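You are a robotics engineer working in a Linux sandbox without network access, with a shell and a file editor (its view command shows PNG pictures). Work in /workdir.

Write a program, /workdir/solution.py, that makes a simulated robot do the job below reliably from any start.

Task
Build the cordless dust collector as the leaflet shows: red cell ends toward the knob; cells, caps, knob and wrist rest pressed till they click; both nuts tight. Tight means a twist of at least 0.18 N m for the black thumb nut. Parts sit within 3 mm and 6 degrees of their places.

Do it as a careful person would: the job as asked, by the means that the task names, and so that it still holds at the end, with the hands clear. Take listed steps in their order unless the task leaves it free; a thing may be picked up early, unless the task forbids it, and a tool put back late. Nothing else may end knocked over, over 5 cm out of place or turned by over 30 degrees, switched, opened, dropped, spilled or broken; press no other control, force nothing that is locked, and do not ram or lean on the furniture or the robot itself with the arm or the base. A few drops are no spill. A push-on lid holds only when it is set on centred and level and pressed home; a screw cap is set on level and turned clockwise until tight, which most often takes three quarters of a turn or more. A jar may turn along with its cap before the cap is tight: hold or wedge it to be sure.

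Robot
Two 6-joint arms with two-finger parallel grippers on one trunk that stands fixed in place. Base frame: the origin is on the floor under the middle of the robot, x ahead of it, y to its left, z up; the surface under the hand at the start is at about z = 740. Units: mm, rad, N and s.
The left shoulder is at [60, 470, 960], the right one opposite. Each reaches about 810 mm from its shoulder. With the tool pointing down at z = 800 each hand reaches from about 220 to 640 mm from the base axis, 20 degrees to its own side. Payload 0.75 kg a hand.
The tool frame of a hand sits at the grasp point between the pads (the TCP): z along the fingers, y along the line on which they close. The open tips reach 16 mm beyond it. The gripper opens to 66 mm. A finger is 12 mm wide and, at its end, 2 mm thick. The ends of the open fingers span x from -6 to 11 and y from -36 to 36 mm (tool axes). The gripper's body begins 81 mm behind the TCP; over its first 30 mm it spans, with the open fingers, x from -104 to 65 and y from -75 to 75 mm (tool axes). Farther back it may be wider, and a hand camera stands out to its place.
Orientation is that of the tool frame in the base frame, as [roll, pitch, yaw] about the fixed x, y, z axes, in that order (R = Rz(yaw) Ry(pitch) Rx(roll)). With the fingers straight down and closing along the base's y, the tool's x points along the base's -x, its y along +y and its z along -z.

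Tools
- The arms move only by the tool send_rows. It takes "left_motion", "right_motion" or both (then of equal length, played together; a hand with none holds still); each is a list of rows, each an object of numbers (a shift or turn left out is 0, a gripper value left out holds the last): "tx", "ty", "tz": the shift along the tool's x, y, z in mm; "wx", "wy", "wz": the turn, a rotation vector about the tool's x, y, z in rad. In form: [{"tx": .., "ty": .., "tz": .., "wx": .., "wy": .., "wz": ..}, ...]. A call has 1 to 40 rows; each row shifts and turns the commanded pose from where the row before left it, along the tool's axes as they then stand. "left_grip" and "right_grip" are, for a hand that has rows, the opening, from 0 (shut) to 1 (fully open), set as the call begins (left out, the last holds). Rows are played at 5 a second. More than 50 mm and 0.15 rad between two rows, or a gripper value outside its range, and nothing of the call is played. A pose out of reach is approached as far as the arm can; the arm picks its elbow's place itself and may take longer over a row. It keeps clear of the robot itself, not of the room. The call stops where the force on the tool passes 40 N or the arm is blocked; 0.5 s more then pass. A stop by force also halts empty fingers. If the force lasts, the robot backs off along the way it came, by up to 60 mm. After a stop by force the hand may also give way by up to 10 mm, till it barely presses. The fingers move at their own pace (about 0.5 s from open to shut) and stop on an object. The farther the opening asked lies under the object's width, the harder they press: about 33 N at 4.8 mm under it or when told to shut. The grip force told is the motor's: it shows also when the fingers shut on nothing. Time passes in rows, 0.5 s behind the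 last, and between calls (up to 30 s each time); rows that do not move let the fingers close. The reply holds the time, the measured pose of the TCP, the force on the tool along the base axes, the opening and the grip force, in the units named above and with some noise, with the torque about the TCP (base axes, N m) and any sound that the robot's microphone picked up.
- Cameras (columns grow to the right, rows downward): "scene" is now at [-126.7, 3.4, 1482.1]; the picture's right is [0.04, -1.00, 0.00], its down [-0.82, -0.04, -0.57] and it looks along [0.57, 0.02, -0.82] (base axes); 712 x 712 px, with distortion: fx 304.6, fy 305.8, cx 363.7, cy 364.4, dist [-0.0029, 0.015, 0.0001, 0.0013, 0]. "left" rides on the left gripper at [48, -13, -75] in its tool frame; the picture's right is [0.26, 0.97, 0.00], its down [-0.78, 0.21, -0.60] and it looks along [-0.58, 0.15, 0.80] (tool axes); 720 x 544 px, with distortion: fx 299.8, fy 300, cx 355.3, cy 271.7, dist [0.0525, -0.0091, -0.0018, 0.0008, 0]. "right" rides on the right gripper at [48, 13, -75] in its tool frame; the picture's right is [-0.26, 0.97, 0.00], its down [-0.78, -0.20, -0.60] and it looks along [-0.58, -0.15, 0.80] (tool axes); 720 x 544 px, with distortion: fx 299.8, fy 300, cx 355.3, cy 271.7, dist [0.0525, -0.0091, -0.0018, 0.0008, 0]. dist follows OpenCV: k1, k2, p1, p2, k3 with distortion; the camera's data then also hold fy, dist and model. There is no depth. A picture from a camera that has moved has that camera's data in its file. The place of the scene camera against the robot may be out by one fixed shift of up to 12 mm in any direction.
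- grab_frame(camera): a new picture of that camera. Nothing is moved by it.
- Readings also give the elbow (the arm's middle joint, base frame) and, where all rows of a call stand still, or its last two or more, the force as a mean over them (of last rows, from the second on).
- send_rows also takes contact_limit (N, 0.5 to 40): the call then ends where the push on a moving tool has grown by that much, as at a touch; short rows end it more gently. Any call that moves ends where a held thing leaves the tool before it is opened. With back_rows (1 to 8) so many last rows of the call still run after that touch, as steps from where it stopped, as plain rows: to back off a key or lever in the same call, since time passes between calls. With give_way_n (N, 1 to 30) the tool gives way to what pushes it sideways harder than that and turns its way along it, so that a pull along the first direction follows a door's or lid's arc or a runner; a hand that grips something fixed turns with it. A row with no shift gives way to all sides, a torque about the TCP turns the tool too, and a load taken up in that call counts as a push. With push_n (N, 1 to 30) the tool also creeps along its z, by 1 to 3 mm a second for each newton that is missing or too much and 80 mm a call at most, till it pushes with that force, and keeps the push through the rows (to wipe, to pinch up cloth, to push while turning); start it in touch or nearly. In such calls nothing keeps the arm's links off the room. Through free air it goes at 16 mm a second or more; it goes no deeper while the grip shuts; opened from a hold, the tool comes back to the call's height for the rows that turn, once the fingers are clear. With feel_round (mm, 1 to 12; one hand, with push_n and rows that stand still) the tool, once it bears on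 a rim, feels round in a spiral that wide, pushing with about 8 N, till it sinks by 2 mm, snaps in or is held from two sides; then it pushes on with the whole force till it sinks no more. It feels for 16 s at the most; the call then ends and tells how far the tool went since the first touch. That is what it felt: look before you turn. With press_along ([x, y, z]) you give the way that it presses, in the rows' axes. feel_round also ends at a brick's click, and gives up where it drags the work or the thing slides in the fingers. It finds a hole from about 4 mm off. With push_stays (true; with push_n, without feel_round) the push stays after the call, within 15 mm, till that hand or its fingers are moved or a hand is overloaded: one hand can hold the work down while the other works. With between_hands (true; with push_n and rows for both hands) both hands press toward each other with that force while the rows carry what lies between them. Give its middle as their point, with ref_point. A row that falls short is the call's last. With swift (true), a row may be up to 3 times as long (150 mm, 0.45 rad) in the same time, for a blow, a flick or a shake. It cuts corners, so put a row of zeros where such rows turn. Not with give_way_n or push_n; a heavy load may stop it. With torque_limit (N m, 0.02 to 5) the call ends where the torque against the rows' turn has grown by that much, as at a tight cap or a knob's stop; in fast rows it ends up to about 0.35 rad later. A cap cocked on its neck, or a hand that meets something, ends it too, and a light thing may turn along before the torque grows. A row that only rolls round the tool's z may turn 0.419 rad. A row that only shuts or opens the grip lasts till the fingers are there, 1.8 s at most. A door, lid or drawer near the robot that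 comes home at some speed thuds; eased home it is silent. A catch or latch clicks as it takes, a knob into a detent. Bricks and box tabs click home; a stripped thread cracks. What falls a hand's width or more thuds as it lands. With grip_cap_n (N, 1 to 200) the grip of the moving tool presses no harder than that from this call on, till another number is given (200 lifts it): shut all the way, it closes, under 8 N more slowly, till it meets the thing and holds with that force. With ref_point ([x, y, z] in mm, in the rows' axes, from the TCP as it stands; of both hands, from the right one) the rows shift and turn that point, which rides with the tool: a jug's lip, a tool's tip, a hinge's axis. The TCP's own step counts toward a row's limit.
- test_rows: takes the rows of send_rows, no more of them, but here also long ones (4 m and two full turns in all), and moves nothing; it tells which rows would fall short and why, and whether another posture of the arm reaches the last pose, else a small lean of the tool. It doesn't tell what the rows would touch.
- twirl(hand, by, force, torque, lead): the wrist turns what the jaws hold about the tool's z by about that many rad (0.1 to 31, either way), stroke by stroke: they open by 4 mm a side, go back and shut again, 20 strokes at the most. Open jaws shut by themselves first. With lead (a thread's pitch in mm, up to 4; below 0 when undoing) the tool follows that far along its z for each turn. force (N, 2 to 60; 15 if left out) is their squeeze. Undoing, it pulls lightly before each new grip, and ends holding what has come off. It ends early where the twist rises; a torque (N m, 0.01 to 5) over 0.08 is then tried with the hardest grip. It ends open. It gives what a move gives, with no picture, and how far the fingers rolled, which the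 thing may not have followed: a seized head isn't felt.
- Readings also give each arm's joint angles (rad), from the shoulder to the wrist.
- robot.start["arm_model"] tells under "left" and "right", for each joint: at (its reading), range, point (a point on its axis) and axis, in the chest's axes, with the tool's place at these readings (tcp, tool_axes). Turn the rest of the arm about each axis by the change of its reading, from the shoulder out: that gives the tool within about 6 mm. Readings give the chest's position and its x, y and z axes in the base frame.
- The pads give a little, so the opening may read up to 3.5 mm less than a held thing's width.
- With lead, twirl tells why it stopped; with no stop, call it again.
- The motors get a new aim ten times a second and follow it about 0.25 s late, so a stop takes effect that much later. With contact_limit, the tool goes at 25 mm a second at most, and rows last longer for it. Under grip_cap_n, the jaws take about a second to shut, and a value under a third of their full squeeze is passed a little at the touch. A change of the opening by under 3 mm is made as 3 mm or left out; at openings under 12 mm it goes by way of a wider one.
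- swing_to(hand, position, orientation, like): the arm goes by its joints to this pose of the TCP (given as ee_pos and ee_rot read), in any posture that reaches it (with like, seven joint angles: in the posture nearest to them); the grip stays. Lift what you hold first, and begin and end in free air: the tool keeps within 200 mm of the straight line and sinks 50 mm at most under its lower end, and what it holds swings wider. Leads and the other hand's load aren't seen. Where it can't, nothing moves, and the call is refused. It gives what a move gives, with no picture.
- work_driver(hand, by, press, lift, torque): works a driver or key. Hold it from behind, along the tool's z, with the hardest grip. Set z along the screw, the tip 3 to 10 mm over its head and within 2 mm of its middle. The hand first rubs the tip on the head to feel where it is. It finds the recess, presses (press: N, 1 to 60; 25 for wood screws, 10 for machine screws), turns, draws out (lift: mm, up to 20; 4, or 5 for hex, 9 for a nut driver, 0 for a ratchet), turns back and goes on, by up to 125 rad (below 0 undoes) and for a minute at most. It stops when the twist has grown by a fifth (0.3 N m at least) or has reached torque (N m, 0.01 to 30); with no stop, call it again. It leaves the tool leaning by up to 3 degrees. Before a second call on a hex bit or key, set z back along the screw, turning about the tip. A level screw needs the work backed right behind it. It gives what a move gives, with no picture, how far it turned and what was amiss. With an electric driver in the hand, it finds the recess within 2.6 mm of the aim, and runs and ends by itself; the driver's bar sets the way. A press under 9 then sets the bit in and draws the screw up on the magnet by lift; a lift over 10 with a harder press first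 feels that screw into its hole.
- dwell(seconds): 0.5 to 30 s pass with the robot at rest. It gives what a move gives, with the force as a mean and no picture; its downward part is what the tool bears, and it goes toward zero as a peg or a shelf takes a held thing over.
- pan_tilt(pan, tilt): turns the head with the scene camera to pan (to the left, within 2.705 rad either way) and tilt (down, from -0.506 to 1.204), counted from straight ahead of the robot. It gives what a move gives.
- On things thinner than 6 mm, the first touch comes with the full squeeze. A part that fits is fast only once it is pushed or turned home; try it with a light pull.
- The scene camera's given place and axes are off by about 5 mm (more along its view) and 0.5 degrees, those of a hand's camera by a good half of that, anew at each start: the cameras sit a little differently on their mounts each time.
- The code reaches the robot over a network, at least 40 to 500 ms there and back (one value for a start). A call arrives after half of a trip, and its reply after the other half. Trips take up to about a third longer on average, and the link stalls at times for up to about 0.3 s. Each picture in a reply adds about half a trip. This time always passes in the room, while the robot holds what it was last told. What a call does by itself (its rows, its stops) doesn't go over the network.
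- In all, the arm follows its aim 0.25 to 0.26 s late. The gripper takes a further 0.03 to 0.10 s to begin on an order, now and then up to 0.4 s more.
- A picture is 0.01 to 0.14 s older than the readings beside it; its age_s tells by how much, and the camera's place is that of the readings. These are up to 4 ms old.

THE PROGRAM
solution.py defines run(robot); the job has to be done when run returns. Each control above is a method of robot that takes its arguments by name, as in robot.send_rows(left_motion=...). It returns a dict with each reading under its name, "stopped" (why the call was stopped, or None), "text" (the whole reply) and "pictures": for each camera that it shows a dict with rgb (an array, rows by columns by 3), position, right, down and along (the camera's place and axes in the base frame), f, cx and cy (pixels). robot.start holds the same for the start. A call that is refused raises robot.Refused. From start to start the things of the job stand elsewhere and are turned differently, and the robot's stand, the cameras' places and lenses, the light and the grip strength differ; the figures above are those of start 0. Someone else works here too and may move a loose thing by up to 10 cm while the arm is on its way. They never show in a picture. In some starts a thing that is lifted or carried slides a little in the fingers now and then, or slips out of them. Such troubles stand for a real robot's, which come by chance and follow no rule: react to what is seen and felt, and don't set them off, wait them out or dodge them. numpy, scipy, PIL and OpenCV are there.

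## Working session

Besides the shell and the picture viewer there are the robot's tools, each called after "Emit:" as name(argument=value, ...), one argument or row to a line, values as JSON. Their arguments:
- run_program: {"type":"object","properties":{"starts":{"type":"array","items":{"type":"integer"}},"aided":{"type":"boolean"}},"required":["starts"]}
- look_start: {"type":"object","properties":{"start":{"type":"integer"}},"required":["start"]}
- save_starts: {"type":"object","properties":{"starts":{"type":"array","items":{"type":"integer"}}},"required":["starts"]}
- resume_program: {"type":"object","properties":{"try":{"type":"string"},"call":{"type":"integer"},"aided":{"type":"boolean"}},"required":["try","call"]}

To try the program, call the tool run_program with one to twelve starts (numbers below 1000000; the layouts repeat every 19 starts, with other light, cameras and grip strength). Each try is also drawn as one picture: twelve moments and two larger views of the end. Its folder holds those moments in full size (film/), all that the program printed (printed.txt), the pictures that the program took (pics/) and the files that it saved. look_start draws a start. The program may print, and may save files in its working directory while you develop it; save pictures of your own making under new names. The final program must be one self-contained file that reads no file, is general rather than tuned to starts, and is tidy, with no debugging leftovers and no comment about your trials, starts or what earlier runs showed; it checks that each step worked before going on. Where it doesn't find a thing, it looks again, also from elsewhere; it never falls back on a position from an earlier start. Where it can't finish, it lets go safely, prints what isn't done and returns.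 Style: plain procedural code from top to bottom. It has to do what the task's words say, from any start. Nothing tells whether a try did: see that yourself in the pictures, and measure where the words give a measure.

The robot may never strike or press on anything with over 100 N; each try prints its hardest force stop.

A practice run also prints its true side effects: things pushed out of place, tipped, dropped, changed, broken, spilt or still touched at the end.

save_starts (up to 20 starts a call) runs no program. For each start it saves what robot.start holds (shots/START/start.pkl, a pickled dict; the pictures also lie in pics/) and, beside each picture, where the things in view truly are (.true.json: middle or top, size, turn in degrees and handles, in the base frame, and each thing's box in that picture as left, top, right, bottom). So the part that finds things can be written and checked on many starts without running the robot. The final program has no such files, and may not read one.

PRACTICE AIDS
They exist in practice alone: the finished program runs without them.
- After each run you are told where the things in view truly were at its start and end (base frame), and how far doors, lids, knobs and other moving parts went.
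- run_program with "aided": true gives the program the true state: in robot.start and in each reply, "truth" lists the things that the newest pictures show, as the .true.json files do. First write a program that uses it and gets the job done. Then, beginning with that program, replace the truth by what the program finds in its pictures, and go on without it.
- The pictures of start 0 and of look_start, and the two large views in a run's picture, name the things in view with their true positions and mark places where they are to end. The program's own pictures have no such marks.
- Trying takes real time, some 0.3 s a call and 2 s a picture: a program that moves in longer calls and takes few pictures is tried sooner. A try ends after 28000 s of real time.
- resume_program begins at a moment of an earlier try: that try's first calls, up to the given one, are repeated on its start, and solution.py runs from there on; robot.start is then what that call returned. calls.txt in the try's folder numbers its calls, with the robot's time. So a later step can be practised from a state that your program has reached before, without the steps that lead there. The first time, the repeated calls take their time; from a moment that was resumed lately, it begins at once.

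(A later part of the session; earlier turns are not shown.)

```bash
cd /workdir && ls && wc -l src/*.py dev/*.py && cat src/a_geometry.py src/b_arm.py
```

```text
dev
pics
runs
shots
solution.py
src
start0
v.png
v2.png
v3.png
    80 src/a_geometry.py
   164 src/b_arm.py
   102 src/c_shapes.py
   241 src/d_vision.py
   127 src/e_find.py
   138 src/f_moves.py
   130 src/g_scene.py
    88 src/h_plan.py
    47 src/i_hands.py
    54 dev/adj.py
    27 dev/ba.py
    25 dev/ba0.py
     9 dev/ba1.py
    17 dev/ba2.py
     8 dev/build.py
    26 dev/cal0.py
    63 dev/fing.py
    23 dev/id0.py
    26 dev/id1.py
    16 dev/id2.py
    16 dev/lay.py
     7 dev/lay2.py
    69 dev/lib0.py
    32 dev/log.py
    14 dev/mont.py
    22 dev/off.py
     8 dev/state.py
    21 dev/t1.py
     3 dev/t10.py
    20 dev/t11.py
    21 dev/t12.py
    12 dev/t13.py
    21 dev/t14.py
    24 dev/t15.py
    26 dev/t16.py
     5 dev/t17.py
    23 dev/t18.py
     5 dev/t19.py
    29 dev/t2.py
     6 dev/t20.py
    24 dev/t21.py
    12 dev/t22.py
    17 dev/t23.py
    11 dev/t24.py
    15 dev/t3.py
    21 dev/t4.py
     8 dev/t5.py
     9 dev/t6.py
    17 dev/t7.py
    24 dev/t7b.py
    19 dev/t8.py
    16 dev/t9.py
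    11 dev/t9b.py
    93 dev/trk0.py
    42 dev/vis0.py
    30 dev/x1.py
    21 dev/x2.py
    11 dev/x3.py
    24 dev/x4.py
    15 dev/x5.py
  2235 total
"""Build the cordless dust collector with two soft arms and their cameras.

The scene camera finds the parts roughly. Shape models fitted to the hand cameras' pictures place them exactly, on the
table and in the fingers, and pictures of the base calibrate the arms. Poses are 4 x 4 matrices in mm and rad.
"""
import cv2
import numpy as np
from scipy.optimize import least_squares
from scipy.spatial import ConvexHull
from scipy.spatial.transform import Rotation

HANDS = ('left', 'right')
TABLE = 740.0
PI = np.pi


class Trouble(Exception):
    """A step that could not be done."""


# ---------------------------------------------------------------- poses

def at(x=0.0, y=0.0, z=0.0):
    return np.array([[1, 0, 0, x], [0, 1, 0, y], [0, 0, 1, z], [0, 0, 0, 1.0]])


def rx(angle):
    c, s = np.cos(angle), np.sin(angle)
    return np.array([[1, 0, 0, 0], [0, c, -s, 0], [0, s, c, 0], [0, 0, 0, 1.0]])


def ry(angle):
    c, s = np.cos(angle), np.sin(angle)
    return np.array([[c, 0, s, 0], [0, 1, 0, 0], [-s, 0, c, 0], [0, 0, 0, 1.0]])


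def rz(angle):
    c, s = np.cos(angle), np.sin(angle)
    return np.array([[c, -s, 0, 0], [s, c, 0, 0], [0, 0, 1, 0], [0, 0, 0, 1.0]])


def pose_of(vector):
    """Pose from a shift and a rotation vector."""
    pose = at(*vector[:3])
    pose[:3, :3] = cv2.Rodrigues(np.array(vector[3:], float))[0]
    return pose


def vector_of(pose):
    return np.r_[pose[:3, 3], Rotation.from_matrix(pose[:3, :3]).as_rotvec()]


def inv(pose):
    back = np.eye(4)
    back[:3, :3] = pose[:3, :3].T
    back[:3, 3] = -pose[:3, :3].T @ pose[:3, 3]
    return back


def apply(pose, points):
    return np.asarray(points, float) @ pose[:3, :3].T + pose[:3, 3]


def yaw_of(pose):
    return np.arctan2(pose[1, 0], pose[0, 0])


def wrap(angle):
    return (angle + PI) % (2 * PI) - PI


def norm(vectors):
    return np.linalg.norm(vectors, axis=-1)


def apart(a, b):
    """Level distance between two poses."""
    return norm(a[:2, 3] - b[:2, 3])


# ---------------------------------------------------------------- arms

SHOULDER = {'left': np.array([60, 470, 960.0]), 'right': np.array([60, -470, 960.0])}
SIDE = {'left': -1, 'right': 1}
UPPER_ARM, FOREARM, WRIST = (59.55, 0, 300.0), 300.0, 199.8
LOWEST = np.array([-2.9, -1.7, 0.30, -2.0, 0.22, -2.97])
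HIGHEST = np.array([2.9, 1.18, 2.9, 2.0, 2.12, 2.97])
STIFFNESS = np.array([43, 265, 227, 10, 37, 10.4])
FULL_OPENING = 66.0

arms = {}


def joint_frames(hand, q):
    s = SIDE[hand]
    frames = [at(*SHOULDER[hand])]
    for link in (rz(s * q[0]), ry(q[1]) @ at(*UPPER_ARM), ry(q[2]) @ at(z=FOREARM), rz(s * q[3]), ry(q[4]),
                 rz(s * q[5]) @ at(z=WRIST)):
        frames.append(frames[-1] @ link)
    return frames


def forward(hand, q):
    return joint_frames(hand, q)[-1]


def joints_for(hand, pose):
    """Joint angles with the elbow up and the wrist bent down, or None out of reach."""
    x, y, z = pose[:3, 3] - WRIST * pose[:3, 2] - SHOULDER[hand]
    upper, crank = np.hypot(UPPER_ARM[0], UPPER_ARM[2]), np.arctan2(UPPER_ARM[0], UPPER_ARM[2])
    cosine = (x * x + y * y + z * z - upper ** 2 - FOREARM ** 2) / (2 * upper * FOREARM)
    if abs(cosine) > 1:
        return None
    waist, bend = np.arctan2(y, x), np.arccos(cosine)
    lift = np.arctan2(np.hypot(x, y), z) - np.arctan2(FOREARM * np.sin(bend), upper + FOREARM * cosine)
    m = (rz(waist) @ ry(lift + bend)).T[:3, :3] @ pose[:3, :3]
    s = SIDE[hand]
    return np.array([s * waist, lift - crank, bend + crank, s * np.arctan2(m[1, 2], m[0, 2]),
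                     np.arccos(np.clip(m[2, 2], -1, 1)), s * np.arctan2(m[2, 1], -m[2, 0])])


def jacobian(hand, q):
    """Motion of the TCP (m, rad) per joint."""
    frames, s = joint_frames(hand, q), SIDE[hand]
    axes = np.array([s * f[:3, 2] if j in (0, 3, 5) else f[:3, 1] for j, f in enumerate(frames[:6])])
    levers = (frames[6][:3, 3] - np.array([f[:3, 3] for f in frames[:6]])) / 1000
    return np.c_[np.cross(axes, levers), axes].T


def tool(hand, q=None):
    """Where the tool truly is at the present joint readings, or at others."""
    arm = arms[hand]
    return at(*arm['shift']) @ forward(hand, (arm['q'] if q is None else q) + arm['offset'])


def readings_for(hand, pose, limited=True):
    """What the joints read when the tool truly has this pose, or None if the arm cannot take it."""
    q = joints_for(hand, at(*-arms[hand]['shift']) @ pose)
    if q is None:
        return None
    q = q - arms[hand]['offset']
    return q if not limited or np.all((q > LOWEST) & (q < HIGHEST)) else None


def note(reply):
    for hand, arm in arms.items():
        pose = at(*reply[hand + '_ee_pos'])
        pose[:3, :3] = Rotation.from_euler('xyz', reply[hand + '_ee_rot']).as_matrix()
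        q = joints_for(hand, pose)
        arm['q'] = np.delete(reply[hand + '_joint angles'], 2) if q is None else q
        arm['opening'] = reply[hand + '_opening']
        arm['force'] = np.array(reply[hand + '_wrist_force'])
    return reply


def sag(q):
    return np.array([0, 6.0 + 20 * np.sin(q[1] + 0.2), 11, 0, 1, 0]) / 1000


def friction(q):
    """How far each joint's aim has to lead before the joint moves."""
    return np.array([3.0, 7.4 + 8.5 * np.sin(q[1] + 0.2), 7.5, 4.0, 3.8, 6.5]) / 1000


def swing(robot, hand, q):
    """Go through free air by the joints; afterwards the commanded pose is known exactly."""
    arm = arms[hand]
    aim = forward(hand, q - sag(q))
    note(robot.swing_to(hand=hand, position=aim[:3, 3].tolist(), like=np.insert(q, 2, 0).tolist(),
                        orientation=Rotation.from_matrix(aim[:3, :3]).as_euler('xyz').tolist()))
    arm.update(aim=aim, trim=np.zeros(6), synced=True)


def play(robot, hand, aims, opening=None, **options):
    """Send commanded poses as rows; returns the last reply."""
    arm = arms[hand]
    rows, last = [], arm['aim']
    for aim in aims:
        step = vector_of(inv(last) @ aim)
        count = int(max(norm(step[:3]) / 48, norm(step[3:]) / 0.145)) + 1
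        start = last
        for i in range(1, count + 1):
            pose = start @ pose_of(step * i / count)
            rows.append(dict(zip(('tx', 'ty', 'tz', 'wx', 'wy', 'wz'), vector_of(inv(last) @ pose).tolist())))
            last = pose
    if opening is not None:
        options[hand + '_grip'] = float(np.clip(opening / FULL_OPENING, 0, 1))
    heard = ''
    for i in range(0, len(rows), 40):
        reply = note(robot.send_rows(**{hand + '_motion': rows[i:i + 40]}, **options))
        heard += reply['text']
        arm['aim'] = last
        if reply['stopped']:
            arm.update(aim=forward(hand, arm['q']), synced=False)
            break
    return dict(reply, text=heard)


def follow(robot, hand, path, opening=None, free=True, **options):
    """Lead the joints along a path, ahead of their sag and friction. In free air, learn from where they stop."""
    arm = arms[hand]
    start, aims = arm['q'], []
    for before, q in zip([start] + path, path):
        way = np.clip((q - before) / 0.001, -1, 1)
        aims.append(forward(hand, q - sag(q) + friction(q) * way + arm['trim']))
    reply = play(robot, hand, aims, opening, **options)
    if free and not reply['stopped']:
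        short = path[-1] - arm['q']
        moved = abs(arm['q'] - start) > 0.0008
        driven = abs(way) > 0.99
        arm['trim'] = np.clip(arm['trim'] + np.where(moved, 0.6 * short, 0.0015 * way) * driven, -0.03, 0.03)
    return reply


def line(hand, goal, step):
    """Joint readings along the straight way to a pose."""
    start = tool(hand)
    change = vector_of(inv(start) @ goal)
    count = int(max(norm(change[:3]) / step, norm(change[3:]) / 0.1)) + 1
    path = [readings_for(hand, start @ pose_of(change * i / count), False) for i in range(1, count + 1)]
    if any(q is None for q in path):
        raise Trouble('a pose is out of reach')
    return list(np.unwrap([arms[hand]['q']] + path, axis=0)[1:])


def glide(robot, hand, goal, step=25.0, **options):
    return follow(robot, hand, line(hand, goal, step), **options)


def settle(robot, hand, goal, within, tries=5):
    """Correct until the TCP is that near its goal sideways; height counts less."""
    for _ in range(tries):
        if norm((goal[:3, 3] - tool(hand)[:3, 3]) * [1, 1, 0.35]) < within:
            break
        glide(robot, hand, goal)


def fingers(robot, hand, opening, **options):
    """Move the fingers with the arm at rest."""
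    arm = arms[hand]
    rest = forward(hand, arm['q'] - sag(arm['q']) + arm['trim'])
    return play(robot, hand, [rest] * 3, opening, **options)
```

```bash
cd /workdir && cat src/c_shapes.py src/d_vision.py
```

```text
# ---------------------------------------------------------------- shapes, as sets of convex solids

def solid(points, colour, traced=True):
    """A convex solid; its outline is looked for in pictures if it is traced."""
    points = np.array(points, float)
    hull = ConvexHull(points)
    planes = hull.equations
    face, corner = np.nonzero(hull.neighbors > np.arange(len(planes))[:, None])
    sides = np.stack([planes[face], planes[hull.neighbors[face, corner]]], 1)
    ends = points[np.c_[hull.simplices[face, (corner + 1) % 3], hull.simplices[face, (corner + 2) % 3]]]
    bent = (sides[:, 0, :3] * sides[:, 1, :3]).sum(1) < 0.9999
    centre = (points.min(0) + points.max(0)) / 2
    return dict(planes=np.unique(planes.round(5), axis=0), ends=ends[bent], sides=sides[bent], colour=colour,
                traced=traced, points=points[hull.vertices], centre=centre, radius=norm(points - centre).max())


def block(x, y, levels, colour, traced=True):
    """A solid round (x, y) with rectangular sections, given as (half length, half width, height)."""
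    return solid([(x + a * i, y + b * j, z) for a, b, z in levels for i in (-1, 1) for j in (-1, 1)], colour, traced)


def box(x, y, half_x, half_y, low, high, colour, traced=True):
    return block(x, y, [(half_x, half_y, low), (half_x, half_y, high)], colour, traced)


def rings(x, y, levels, count=32):
    return [(x + r * np.cos(a), y + r * np.sin(a), z) for r, z in levels for a in np.arange(count) * 2 * PI / count]


def drum(x, y, radius, low, high, colour, traced=True):
    return solid(rings(x, y, [(radius, low), (radius, high)], 48 if radius > 20 else 32), colour, traced)


MOTOR_ROW, CELL_ROW, MIDDLE = 40.0, -54.0, -18.0
SHAFTS = [(MIDDLE + 68 * k, MOTOR_ROW) for k in (-1, 0, 1)]
STUDS = [(MIDDLE + 112.5 * k, MOTOR_ROW) for k in (-1, 1)]
BAYS = [(MIDDLE + 74 * k, CELL_ROW) for k in (-1, 0, 1)]
SPINDLE = (126.0, CELL_ROW)
PLATE = 20.0


def base_shape():
    """The origin is the middle of the plate's top, x points to the knob and y to the motors."""
    shape = [block(0, 0, [(145, 90, -PLATE), (145, 90, -3.4), (144, 89, -1), (141.6, 86.6, 0)], 'white'),
             drum(*SPINDLE, 3, 0, 10, 'steel', False)]
    for x, y in SHAFTS:
        shape += [drum(x, y, 30.7, 0, 0.2, 'dark'), drum(x, y, 15.1, 0, 0.9, 'steel'),
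                  drum(x, y, 13, 0, 11.5, 'grey', False), drum(x, y, 3, 0, 36, 'grey', False)]
    for x, y in BAYS:
        shape += [box(x + 12, -73, 3.85, 1.05, 0, 0.1, 'red'), box(x + 12, -73, 1.05, 3.85, 0, 0.1, 'red')]
        for clip in (x - 24, x + 24):
            shape += [box(clip, y, 2.85, 12.23, 0, 3.5, 'dark')]
            shape += [box(clip, y + side, 2.85, 1.31, 0, 12.85, 'dark') for side in (-10.92, 10.92)]
    for k in (-1, 1):
        shape += [box(MIDDLE + 37 * k, CELL_ROW, 2.25, 7.65, 0, 17.6, 'dark'),
                  box(MIDDLE + 114.4 * k, CELL_ROW, 3.9, 24.13, 0, 15.8, 'dark')]
    return shape + [drum(x, y, 2.9, 0, 86, 'steel') for x, y in STUDS]


def dome(radius, height, across, up, colour):
    levels = [(radius - across * (1 - np.cos(t)), height - up * (1 - np.sin(t))) for t in np.linspace(0, PI / 2, 6)]
    return [solid(rings(0, 0, [(radius, 0)] + levels, 24), colour)]


def frame(outer_x, outer_y, inner_x, inner_y, low, high, colour):
    return [piece for k in (-0.5, 0.5) for piece in
            (box(0, k * (outer_y + inner_y), outer_x, (outer_y - inner_y) / 2, low, high, colour),
             box(k * (outer_x + inner_x), 0, (outer_x - inner_x) / 2, outer_y, low, high, colour))]


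BLADE = [(x, y, z - t) for x, y, z in ((12, 3.76, 8.16), (12, -3.05, -0.6), (29.2, 9.79, 5.66), (29.5, -9.79, 2.74)) for t in (0, 1)]
CUSHION = [(120 - 6.8 * (1 - np.cos(t)), 27 - 6.8 * (1 - np.cos(t)), 46 - 7.8 * (1 - np.sin(t))) for t in np.linspace(0, PI / 2, 4)]

# A part's origin is the middle of its foot; that of a cell lies on its axis, with x toward the red end.
SHAPES = {
    'base': base_shape(),
    'tray': frame(166.8, 134, 162.8, 130, 0, 12.3, 'face') + [box(0, 0, 165, 132, 0, 4, 'face', False)],
    'rotor': [drum(0, 0, 12.98, 0, 17.9, 'dark'), drum(0, 0, 13, 17.9, 18, 'face'), drum(0, 0, 3.27, 18, 18.05, 'hole')]
             + [solid(apply(rz(k * 2 * PI / 7), BLADE), 'dark') for k in range(7)],
    'cap': dome(8.8, 14, 5.1, 5.05, 'orange'),
    'cell': [solid(apply(ry(PI / 2), rings(0, 0, [(8.2, -32.5), (8.83, -31.8), (8.83, 19.6)])), 'green'),
             solid(apply(ry(PI / 2), rings(0, 0, [(8.83, 19.6), (8.83, 30.1), (8.2, 30.8)])), 'red')],
    'knob': dome(11.9, 19.7, 6.4, 7.0, 'mint'),
    'rest': [box(0, 0, 121.5, 28, 0.5, 34.9, 'grey'), block(0, 0, [(120, 27, 34.9)] + CUSHION, 'pink')],
    'housing': frame(122, 42.3, 103, 38.5, 0.5, 71.9, 'mint') + frame(122, 42.3, 103, 38.5, 71.9, 72, 'face')
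               + [piece for k in (-1, 1) for piece in (drum(112.5 * k, 0, 3.65, 72, 72.05, 'hole'), box(0, 36.4 * k, 103, 2.5, 42, 45.5, 'mint'))],
    'filter': frame(101.2, 37, 96.8, 33.7, 0.8, 11.1, 'blue') + [box(0, 0, 21.6, 2.85, 9, 24, 'blue'), box(0, 0, 100, 35, 1, 8, 'grey', False)],
    'grille': [box(0, 0, 122.3, 42.4, 0, 1.5, 'steel'), box(0, 0, 100, 4.7, 0, 1.7, 'steel'), box(0, 0, 19.3, 2.8, 1.5, 17, 'grey')]
              + [box(6.98 * k, 0, 1.45, 35.3, 1.5, 1.55, 'dark') for k in range(-14, 15)]
              + [drum(112.5 * k, 0, 3.65, 1.5, 1.55, 'face') for k in (-1, 1)],
    'nut': [drum(0, 0, 12.9, 1.9, 14, 'dark'), drum(0, 0, 3.25, 14, 14.05, 'hole')]}

# A finger in the tool's axes, y counted from its pad.
FINGER_TIP = [(-1.94, 0, 17.29), (7.76, 0, 17.29), (7.76, 2.48, 17.29), (-1.94, 2.48, 17.29)]
FINGER = FINGER_TIP + [(-26.14, 6.67, -50), (17.94, 23.03, -32), (17, 5, -32), (-18, 23, -32)]
FINGER_ROOT = [(x, y, z) for x, z in ((-27, -50), (21, -32), (31, -50), (24, -68), (-27, -68)) for y in (8, 25)]


def finger_points(points, opening, side):
    return (np.array(points, float) + [0, opening / 2, 0]) * [1, side, 1]


# ---------------------------------------------------------------- pictures

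# The hand cameras in the tool's axes as drawn; the fingertips in their pictures tell where they truly sit.
MOUNT = {'left': pose_of([48.1, -12.74, -74.6, -0.5434, -0.4187, 1.2638]),
         'right': pose_of([48.47, 12.92, -74.94, -0.4481, -0.5827, 1.7585])}

# Weights of red, green and blue that come out higher on a colour than on what lies around it.
TINT = {'dark': (-0.33, -0.34, -0.33), 'hole': (-0.33, -0.34, -0.33), 'white': (-1, 0, 1), 'red': (0.8, -0.8, 0),
        'orange': (0.8, 0, -0.8), 'green': (-0.9, 1.5, -0.6), 'mint': (-2, 2, 0), 'pink': (1.6, -2.4, 0.8),
        'blue': (-1, 0, 1), 'face': (0, 0, 0), 'steel': (0, 0, 0), 'grey': (0, 0, 0)}

things = []


def project(view, points):
    """Pixels of points given in the camera's axes."""
    depth = np.maximum(points[..., 2], 1e-3)
    x, y = points[..., 0] / depth, points[..., 1] / depth
    k1, k2, p1, p2, k3 = view['dist']
    r2 = np.minimum(x * x + y * y, 3.0)
    bulge = 1 + r2 * (k1 + r2 * (k2 + r2 * k3))
    return np.stack([view['f'] * (x * bulge + 2 * p1 * x * y + p2 * (r2 + 2 * x * x)) + view['cx'],
                     view['fy'] * (y * bulge + p1 * (r2 + 2 * y * y) + 2 * p2 * x * y) + view['cy']], -1)


def pixels(view, points):
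    return project(view, apply(inv(view['camera']), points))


def sample(image, spots, outside=None):
    border = dict(borderMode=cv2.BORDER_REPLICATE) if outside is None else dict(borderValue=outside)
    return cv2.remap(image, spots.astype(np.float32), None, cv2.INTER_LINEAR, **border)


def finger_mask(view, mount, opening):
    mask = np.zeros(view['rgb'].shape[:2], np.uint8)
    for side in (-1, 1):
        for piece in (FINGER, FINGER_ROOT):
            points = apply(inv(mount), finger_points(piece, opening, side))
            points = np.vstack([points + (other - points) * t for other in points for t in (0, 0.25, 0.5)])
            spots = project(view, points[points[:, 2] > 3]).clip(-3000, 3000)
            cv2.fillConvexPoly(mask, cv2.convexHull(spots.astype(np.int32)), 1)
    return cv2.dilate(mask, np.ones((9, 9)))


def view_of(picture, hand=None):
    """A picture with its camera's true pose and a mask over the fingers."""
    view = dict(picture, hand=hand, camera=at(*picture['position']))
    u, _, vt = np.linalg.svd(np.array([picture['right'], picture['down'], picture['along']]).T)
    view['camera'][:3, :3] = u @ vt
    view['smooth'] = cv2.GaussianBlur(picture['rgb'].astype(np.float32), (0, 0), 0.6)
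    view['mask'] = np.zeros(picture['rgb'].shape[:2], np.uint8)
    if hand:
        arm = arms[hand]
        read = forward(hand, arm['q'])
        crept = joints_for(hand, at(*(picture['position'] - (read @ MOUNT[hand])[:3, 3])) @ read)
        arm['q'] = arm['q'] if crept is None else crept
        view.update(q=arm['q'], camera=tool(hand) @ arm['mount'], mask=finger_mask(view, arm['mount'], arm['opening']))
    return view


def look(robot, camera):
    return view_of(robot.grab_frame(camera=camera)['pictures'][camera], camera if camera in HANDS else None)


def finger_edges(view, mount):
    """Pixels along three sharp edges of each open finger, and the outward directions there."""
    points, along, signs = [], [], []
    for side in (1, -1):
        corners = finger_points(FINGER, FULL_OPENING, side)
        for a, b, shares, sign in ((0, 4, np.linspace(0.03, 0.9, 14), -1), (0, 1, np.linspace(0.2, 0.8, 6), 1),
                                   (2, 5, np.linspace(0.03, 0.6, 14), 1)):
            points += [corners[a] + (corners[b] - corners[a]) * t for t in shares]
            along += [(corners[b] - corners[a]) * 0.01 * sign * side] * len(shares)
    spots = project(view, apply(inv(mount), points))
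    way = project(view, apply(inv(mount), np.add(points, along))) - spots
    return np.array(points), spots, np.c_[way[:, 1], -way[:, 0]] / norm(way)[:, None]


def find_mount(view, hand):
    """Where a hand's camera sits, from its picture of the open fingers; also the share of edges that agree."""
    light = view['rgb'].max(2).astype(np.float32)
    points, _, outward = finger_edges(view, MOUNT[hand])
    steps = np.arange(-9, 9.1, 0.75)
    shifts = np.array(np.meshgrid(steps, steps, steps)).reshape(3, -1).T
    spots = project(view, apply(inv(MOUNT[hand]), points - shifts[:, None]))
    soft = cv2.GaussianBlur(light, (0, 0), 1.5)
    rise = sample(soft, spots + 4 * outward) - sample(soft, spots - 4 * outward)
    found = np.r_[shifts[rise.clip(0, 60).mean(1).argmax()], 0, 0, 0]

    def mount(v):
        return at(*v[:3]) @ MOUNT[hand] @ pose_of(np.r_[0, 0, 0, v[3:]])

    for width in (10, 6, 4, 3, 2):
        _, spots, outward = finger_edges(view, mount(found))
        steps = np.arange(-width - 1, width + 1.01, 0.25)
        profile = sample(cv2.GaussianBlur(light, (0, 0), 0.7), spots[:, None] + outward[:, None] * steps[:, None])
        rise = profile[:, 8:] - profile[:, :-8]
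        edge, clear = spots + outward * steps[4:-4][rise.argmax(1), None], rise.max(1) > 30

        def errors(v):
            miss = ((finger_edges(view, mount(v))[1] - edge) * outward).sum(1) * clear
            return np.r_[miss, v[:3] / 12, v[3:] / 0.02]

        fitted = least_squares(errors, found, loss='cauchy', f_scale=width / 4, x_scale=[1, 1, 1, 0.01, 0.01, 0.01])
        found = fitted.x
    return mount(found), np.mean(clear & (abs(fitted.fun[:-6]) < 1))


def first_hit(shape, origin, rays):
    """Along each ray, the distance to the nearest solid (in ray lengths) and that solid's number."""
    nearest, which = np.full(len(rays), np.inf), np.full(len(rays), -1)
    units = rays / norm(rays)[:, None]
    for number, piece in enumerate(shape):
        to_centre = piece['centre'] - origin
        near = np.nonzero(to_centre @ to_centre - (units @ to_centre) ** 2 < piece['radius'] ** 2)[0]
        if len(near):
            slope = rays[near] @ piece['planes'][:, :3].T + 1e-12
            cut = -(piece['planes'][:, :3] @ origin + piece['planes'][:, 3]) / slope
            enter, leave = np.where(slope < 0, cut, -np.inf).max(1), np.where(slope > 0, cut, np.inf).min(1)
            hit = (enter < leave) & (enter > 0) & (enter < nearest[near])
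            nearest[near[hit]], which[near[hit]] = enter[hit], number
    return nearest, which


def colour_seen(thing, pose, origin, points):
    """The colour that the model of the scene shows toward each point, and whether it is the thing's own."""
    nearest, colour, own = np.full(len(points), np.inf), np.full(len(points), '', 'U8'), np.zeros(len(points), bool)
    for other, place in [(thing, pose)] + [(t, t['pose']) for t in things if t is not thing and t['pose'] is not None]:
        shape = SHAPES[other['kind']]
        eye = apply(inv(place), origin)
        distance, which = first_hit(shape, eye, apply(inv(place), points) - eye)
        closer = distance < nearest
        nearest[closer], own[closer] = distance[closer], other is thing
        colour[closer] = np.array([piece['colour'] for piece in shape])[which[closer]]
    return colour, own, nearest


def outline(view, thing, pose, gap=5.0, masked=True):
    """Points on the visible outlines of a thing's colours, with their pixels and the outward directions there."""
    to_camera = inv(view['camera']) @ pose
    eye = inv(to_camera)[:3, 3]
    ends, bulge, colour = [], [], []
    for piece in SHAPES[thing['kind']]:
        if piece['traced']:
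            facing = piece['sides'][..., :3] @ eye + piece['sides'][..., 3] > 0
            rim = facing[:, 0] != facing[:, 1]
            ends.append(piece['ends'][rim])
            bulge.append(piece['sides'][rim, :, :3].sum(1))
            colour += [piece['colour']] * rim.sum()
    ends, bulge, colour = np.vstack(ends), np.vstack(bulge), np.array(colour)
    along = ends[:, 1] - ends[:, 0]
    middle = ends.mean(1) - eye
    length = np.minimum(norm(np.cross(along, middle)) / norm(middle) ** 2 * view['f'] / gap, 50)
    marks = np.arange(0.5, length.sum())
    edge = np.searchsorted(np.cumsum(length), marks)
    points = ends[edge, 1] - along[edge] * ((np.cumsum(length)[edge] - marks) / length[edge])[:, None]
    out = np.cross(points - eye, along[edge])
    out *= (np.sign((out * bulge[edge]).sum(1)) * norm(points - eye) / view['f'] / (norm(out) + 1e-9))[:, None]
    local = apply(to_camera, points)
    spots = project(view, local)
    keep = (local[:, 2] > 20) & (norm(local[:, :2]) < 1.7 * local[:, 2])
    if masked and len(spots):
        keep &= sample(view['mask'], spots[None], outside=9)[0] == 0
    points, out, spots, colour, along = points[keep], out[keep], spots[keep], colour[edge][keep], along[edge][keep]
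    probes = apply(pose, np.vstack([points - 0.1 * out, points - 1.3 * out, points + 1.3 * out]))
    seen, own, reach = [np.reshape(a, (3, -1)) for a in colour_seen(thing, pose, view['camera'][:3, 3], probes)]
    keep = own[0] & (reach[0] > 0.93) & (seen[0] == colour) & (seen[1] == colour) & (seen[2] != colour)
    way = project(view, apply(to_camera, points + 0.1 * along / norm(along)[:, None])) - spots
    normal = np.c_[-way[:, 1], way[:, 0]] / (norm(way)[:, None] + 1e-12)
    normal *= np.sign((normal * (project(view, apply(to_camera, points + out)) - spots)).sum(1))[:, None]
    tint = np.array([TINT[c] for c in colour[keep]], np.float32).reshape(-1, 3)
    return dict(points=points[keep], spots=spots[keep], normal=normal[keep], tint=tint, colour=colour[keep])


def contrast(inside, outside, tint):
    """How much more the inside has of a tint than the outside; without a tint, how much they differ at all."""
    change = inside - outside
    tinted = np.where(tint.any(-1), (change * tint).sum(-1), norm(change) * 0.6)
    return tinted / (np.maximum(inside.mean(-1), outside.mean(-1)) + 30)


def scan(view, thing, poses, blur):
    """The one among many poses at which the thing's outline agrees best with the picture."""
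    poses = np.array(poses)
    edges = outline(view, thing, poses[len(poses) // 2], gap=8, masked=False)
    if len(edges['points']) < 6:
        return poses[len(poses) // 2]
    pick = slice(None, None, len(edges['points']) // 300 + 1)
    to_camera = inv(view['camera']) @ poses
    spots = project(view, edges['points'][pick] @ to_camera[:, :3, :3].transpose(0, 2, 1) + to_camera[:, None, :3, 3])
    soft, reach = cv2.GaussianBlur(view['smooth'], (0, 0), blur), edges['normal'][pick] * (1 + blur)
    agree = contrast(sample(soft, spots - reach), sample(soft, spots + reach), edges['tint'][pick]).clip(0, 0.25)
    return poses[(agree * (sample(view['mask'], spots, outside=9) == 0)).sum(1).argmax()]


def find_edges(view, edges, width):
    """How far out along its normal each outline point's edge lies in the picture, and whether there is one."""
    steps = np.arange(-width - 1.5, width + 1.51, 0.5)
    spots = edges['spots'][:, None] + edges['normal'][:, None] * steps[:, None]
    profile = cv2.remap(view['smooth'], spots.astype(np.float32), None, cv2.INTER_CUBIC, borderMode=cv2.BORDER_REPLICATE)
    tint, steps = edges['tint'][:, None], steps[2:-2]
    change = profile[:, :-4] - profile[:, 4:]
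    sharp = np.where(tint.any(-1), (change * tint).sum(-1), norm(change))
    strength = contrast(profile[:, :-4], profile[:, 4:], tint)
    peak = (sharp[:, 1:-1] >= sharp[:, :-2]) & (sharp[:, 1:-1] > sharp[:, 2:])
    peak &= sample(view['mask'], spots[:, 3:-3], outside=9) == 0
    worth = peak * strength[:, 1:-1].clip(0, 0.3) * np.exp(-0.5 * (steps[1:-1] / (1.2 * width)) ** 2)
    row, best = np.arange(len(worth)), worth.argmax(1) + 1
    before, top, after = sharp[row, best - 1], sharp[row, best], sharp[row, best + 1]
    offset = steps[best] + 0.25 * np.clip((before - after) / (before - 2 * top + after - 1e-9), -2, 2)
    return offset, worth.max(1) > 0.045


def fit(view, thing, pose, doubt, widths=(8, 5, 3, 2)):
    """Refine a pose, doubted by so much along and about its own axes, until its outline lies on the picture's edges.

    Returns the pose, the share and the number of outline points that agree, and how firmly they fix the pose.
    """
    prior, doubt = pose, np.array(doubt, float)
    agree, firmness = np.zeros(1, bool), np.zeros((6, 6))
    for width in widths:
        edges = outline(view, thing, pose)
        if len(edges['points']) < 8:
            return dict(pose=prior, share=0.0, count=0, firmness=np.zeros((6, 6)))
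        offset, clear = find_edges(view, edges, width)
        points, normal = edges['points'], edges['normal']
        target = edges['spots'] + normal * offset[:, None]
        for _ in range(4):
            to_camera = inv(view['camera']) @ pose
            nudged = [points] + [points + 0.01 * e for e in np.eye(3)] + [points + 1e-4 * np.cross(e, points) for e in np.eye(3)]
            miss = ((project(view, apply(to_camera, nudged)) - target) * normal).sum(-1)
            slopes = (miss[1:] - miss[0]).T / np.repeat([0.01, 1e-4], 3)
            weight = clear / (1 + (miss[0] / (0.25 * width)) ** 2) / (0.4 * width) ** 2
            firmness = slopes.T @ (slopes * weight[:, None])
            pull = slopes.T @ (weight * miss[0]) + vector_of(inv(prior) @ pose) / doubt ** 2
            pose = pose @ pose_of(-np.linalg.solve(firmness + np.diag(doubt ** -2), pull))
        agree = clear & (abs(miss[0]) < 1.2)
    return dict(pose=pose, share=agree.mean(), count=agree.sum(), firmness=firmness)
```

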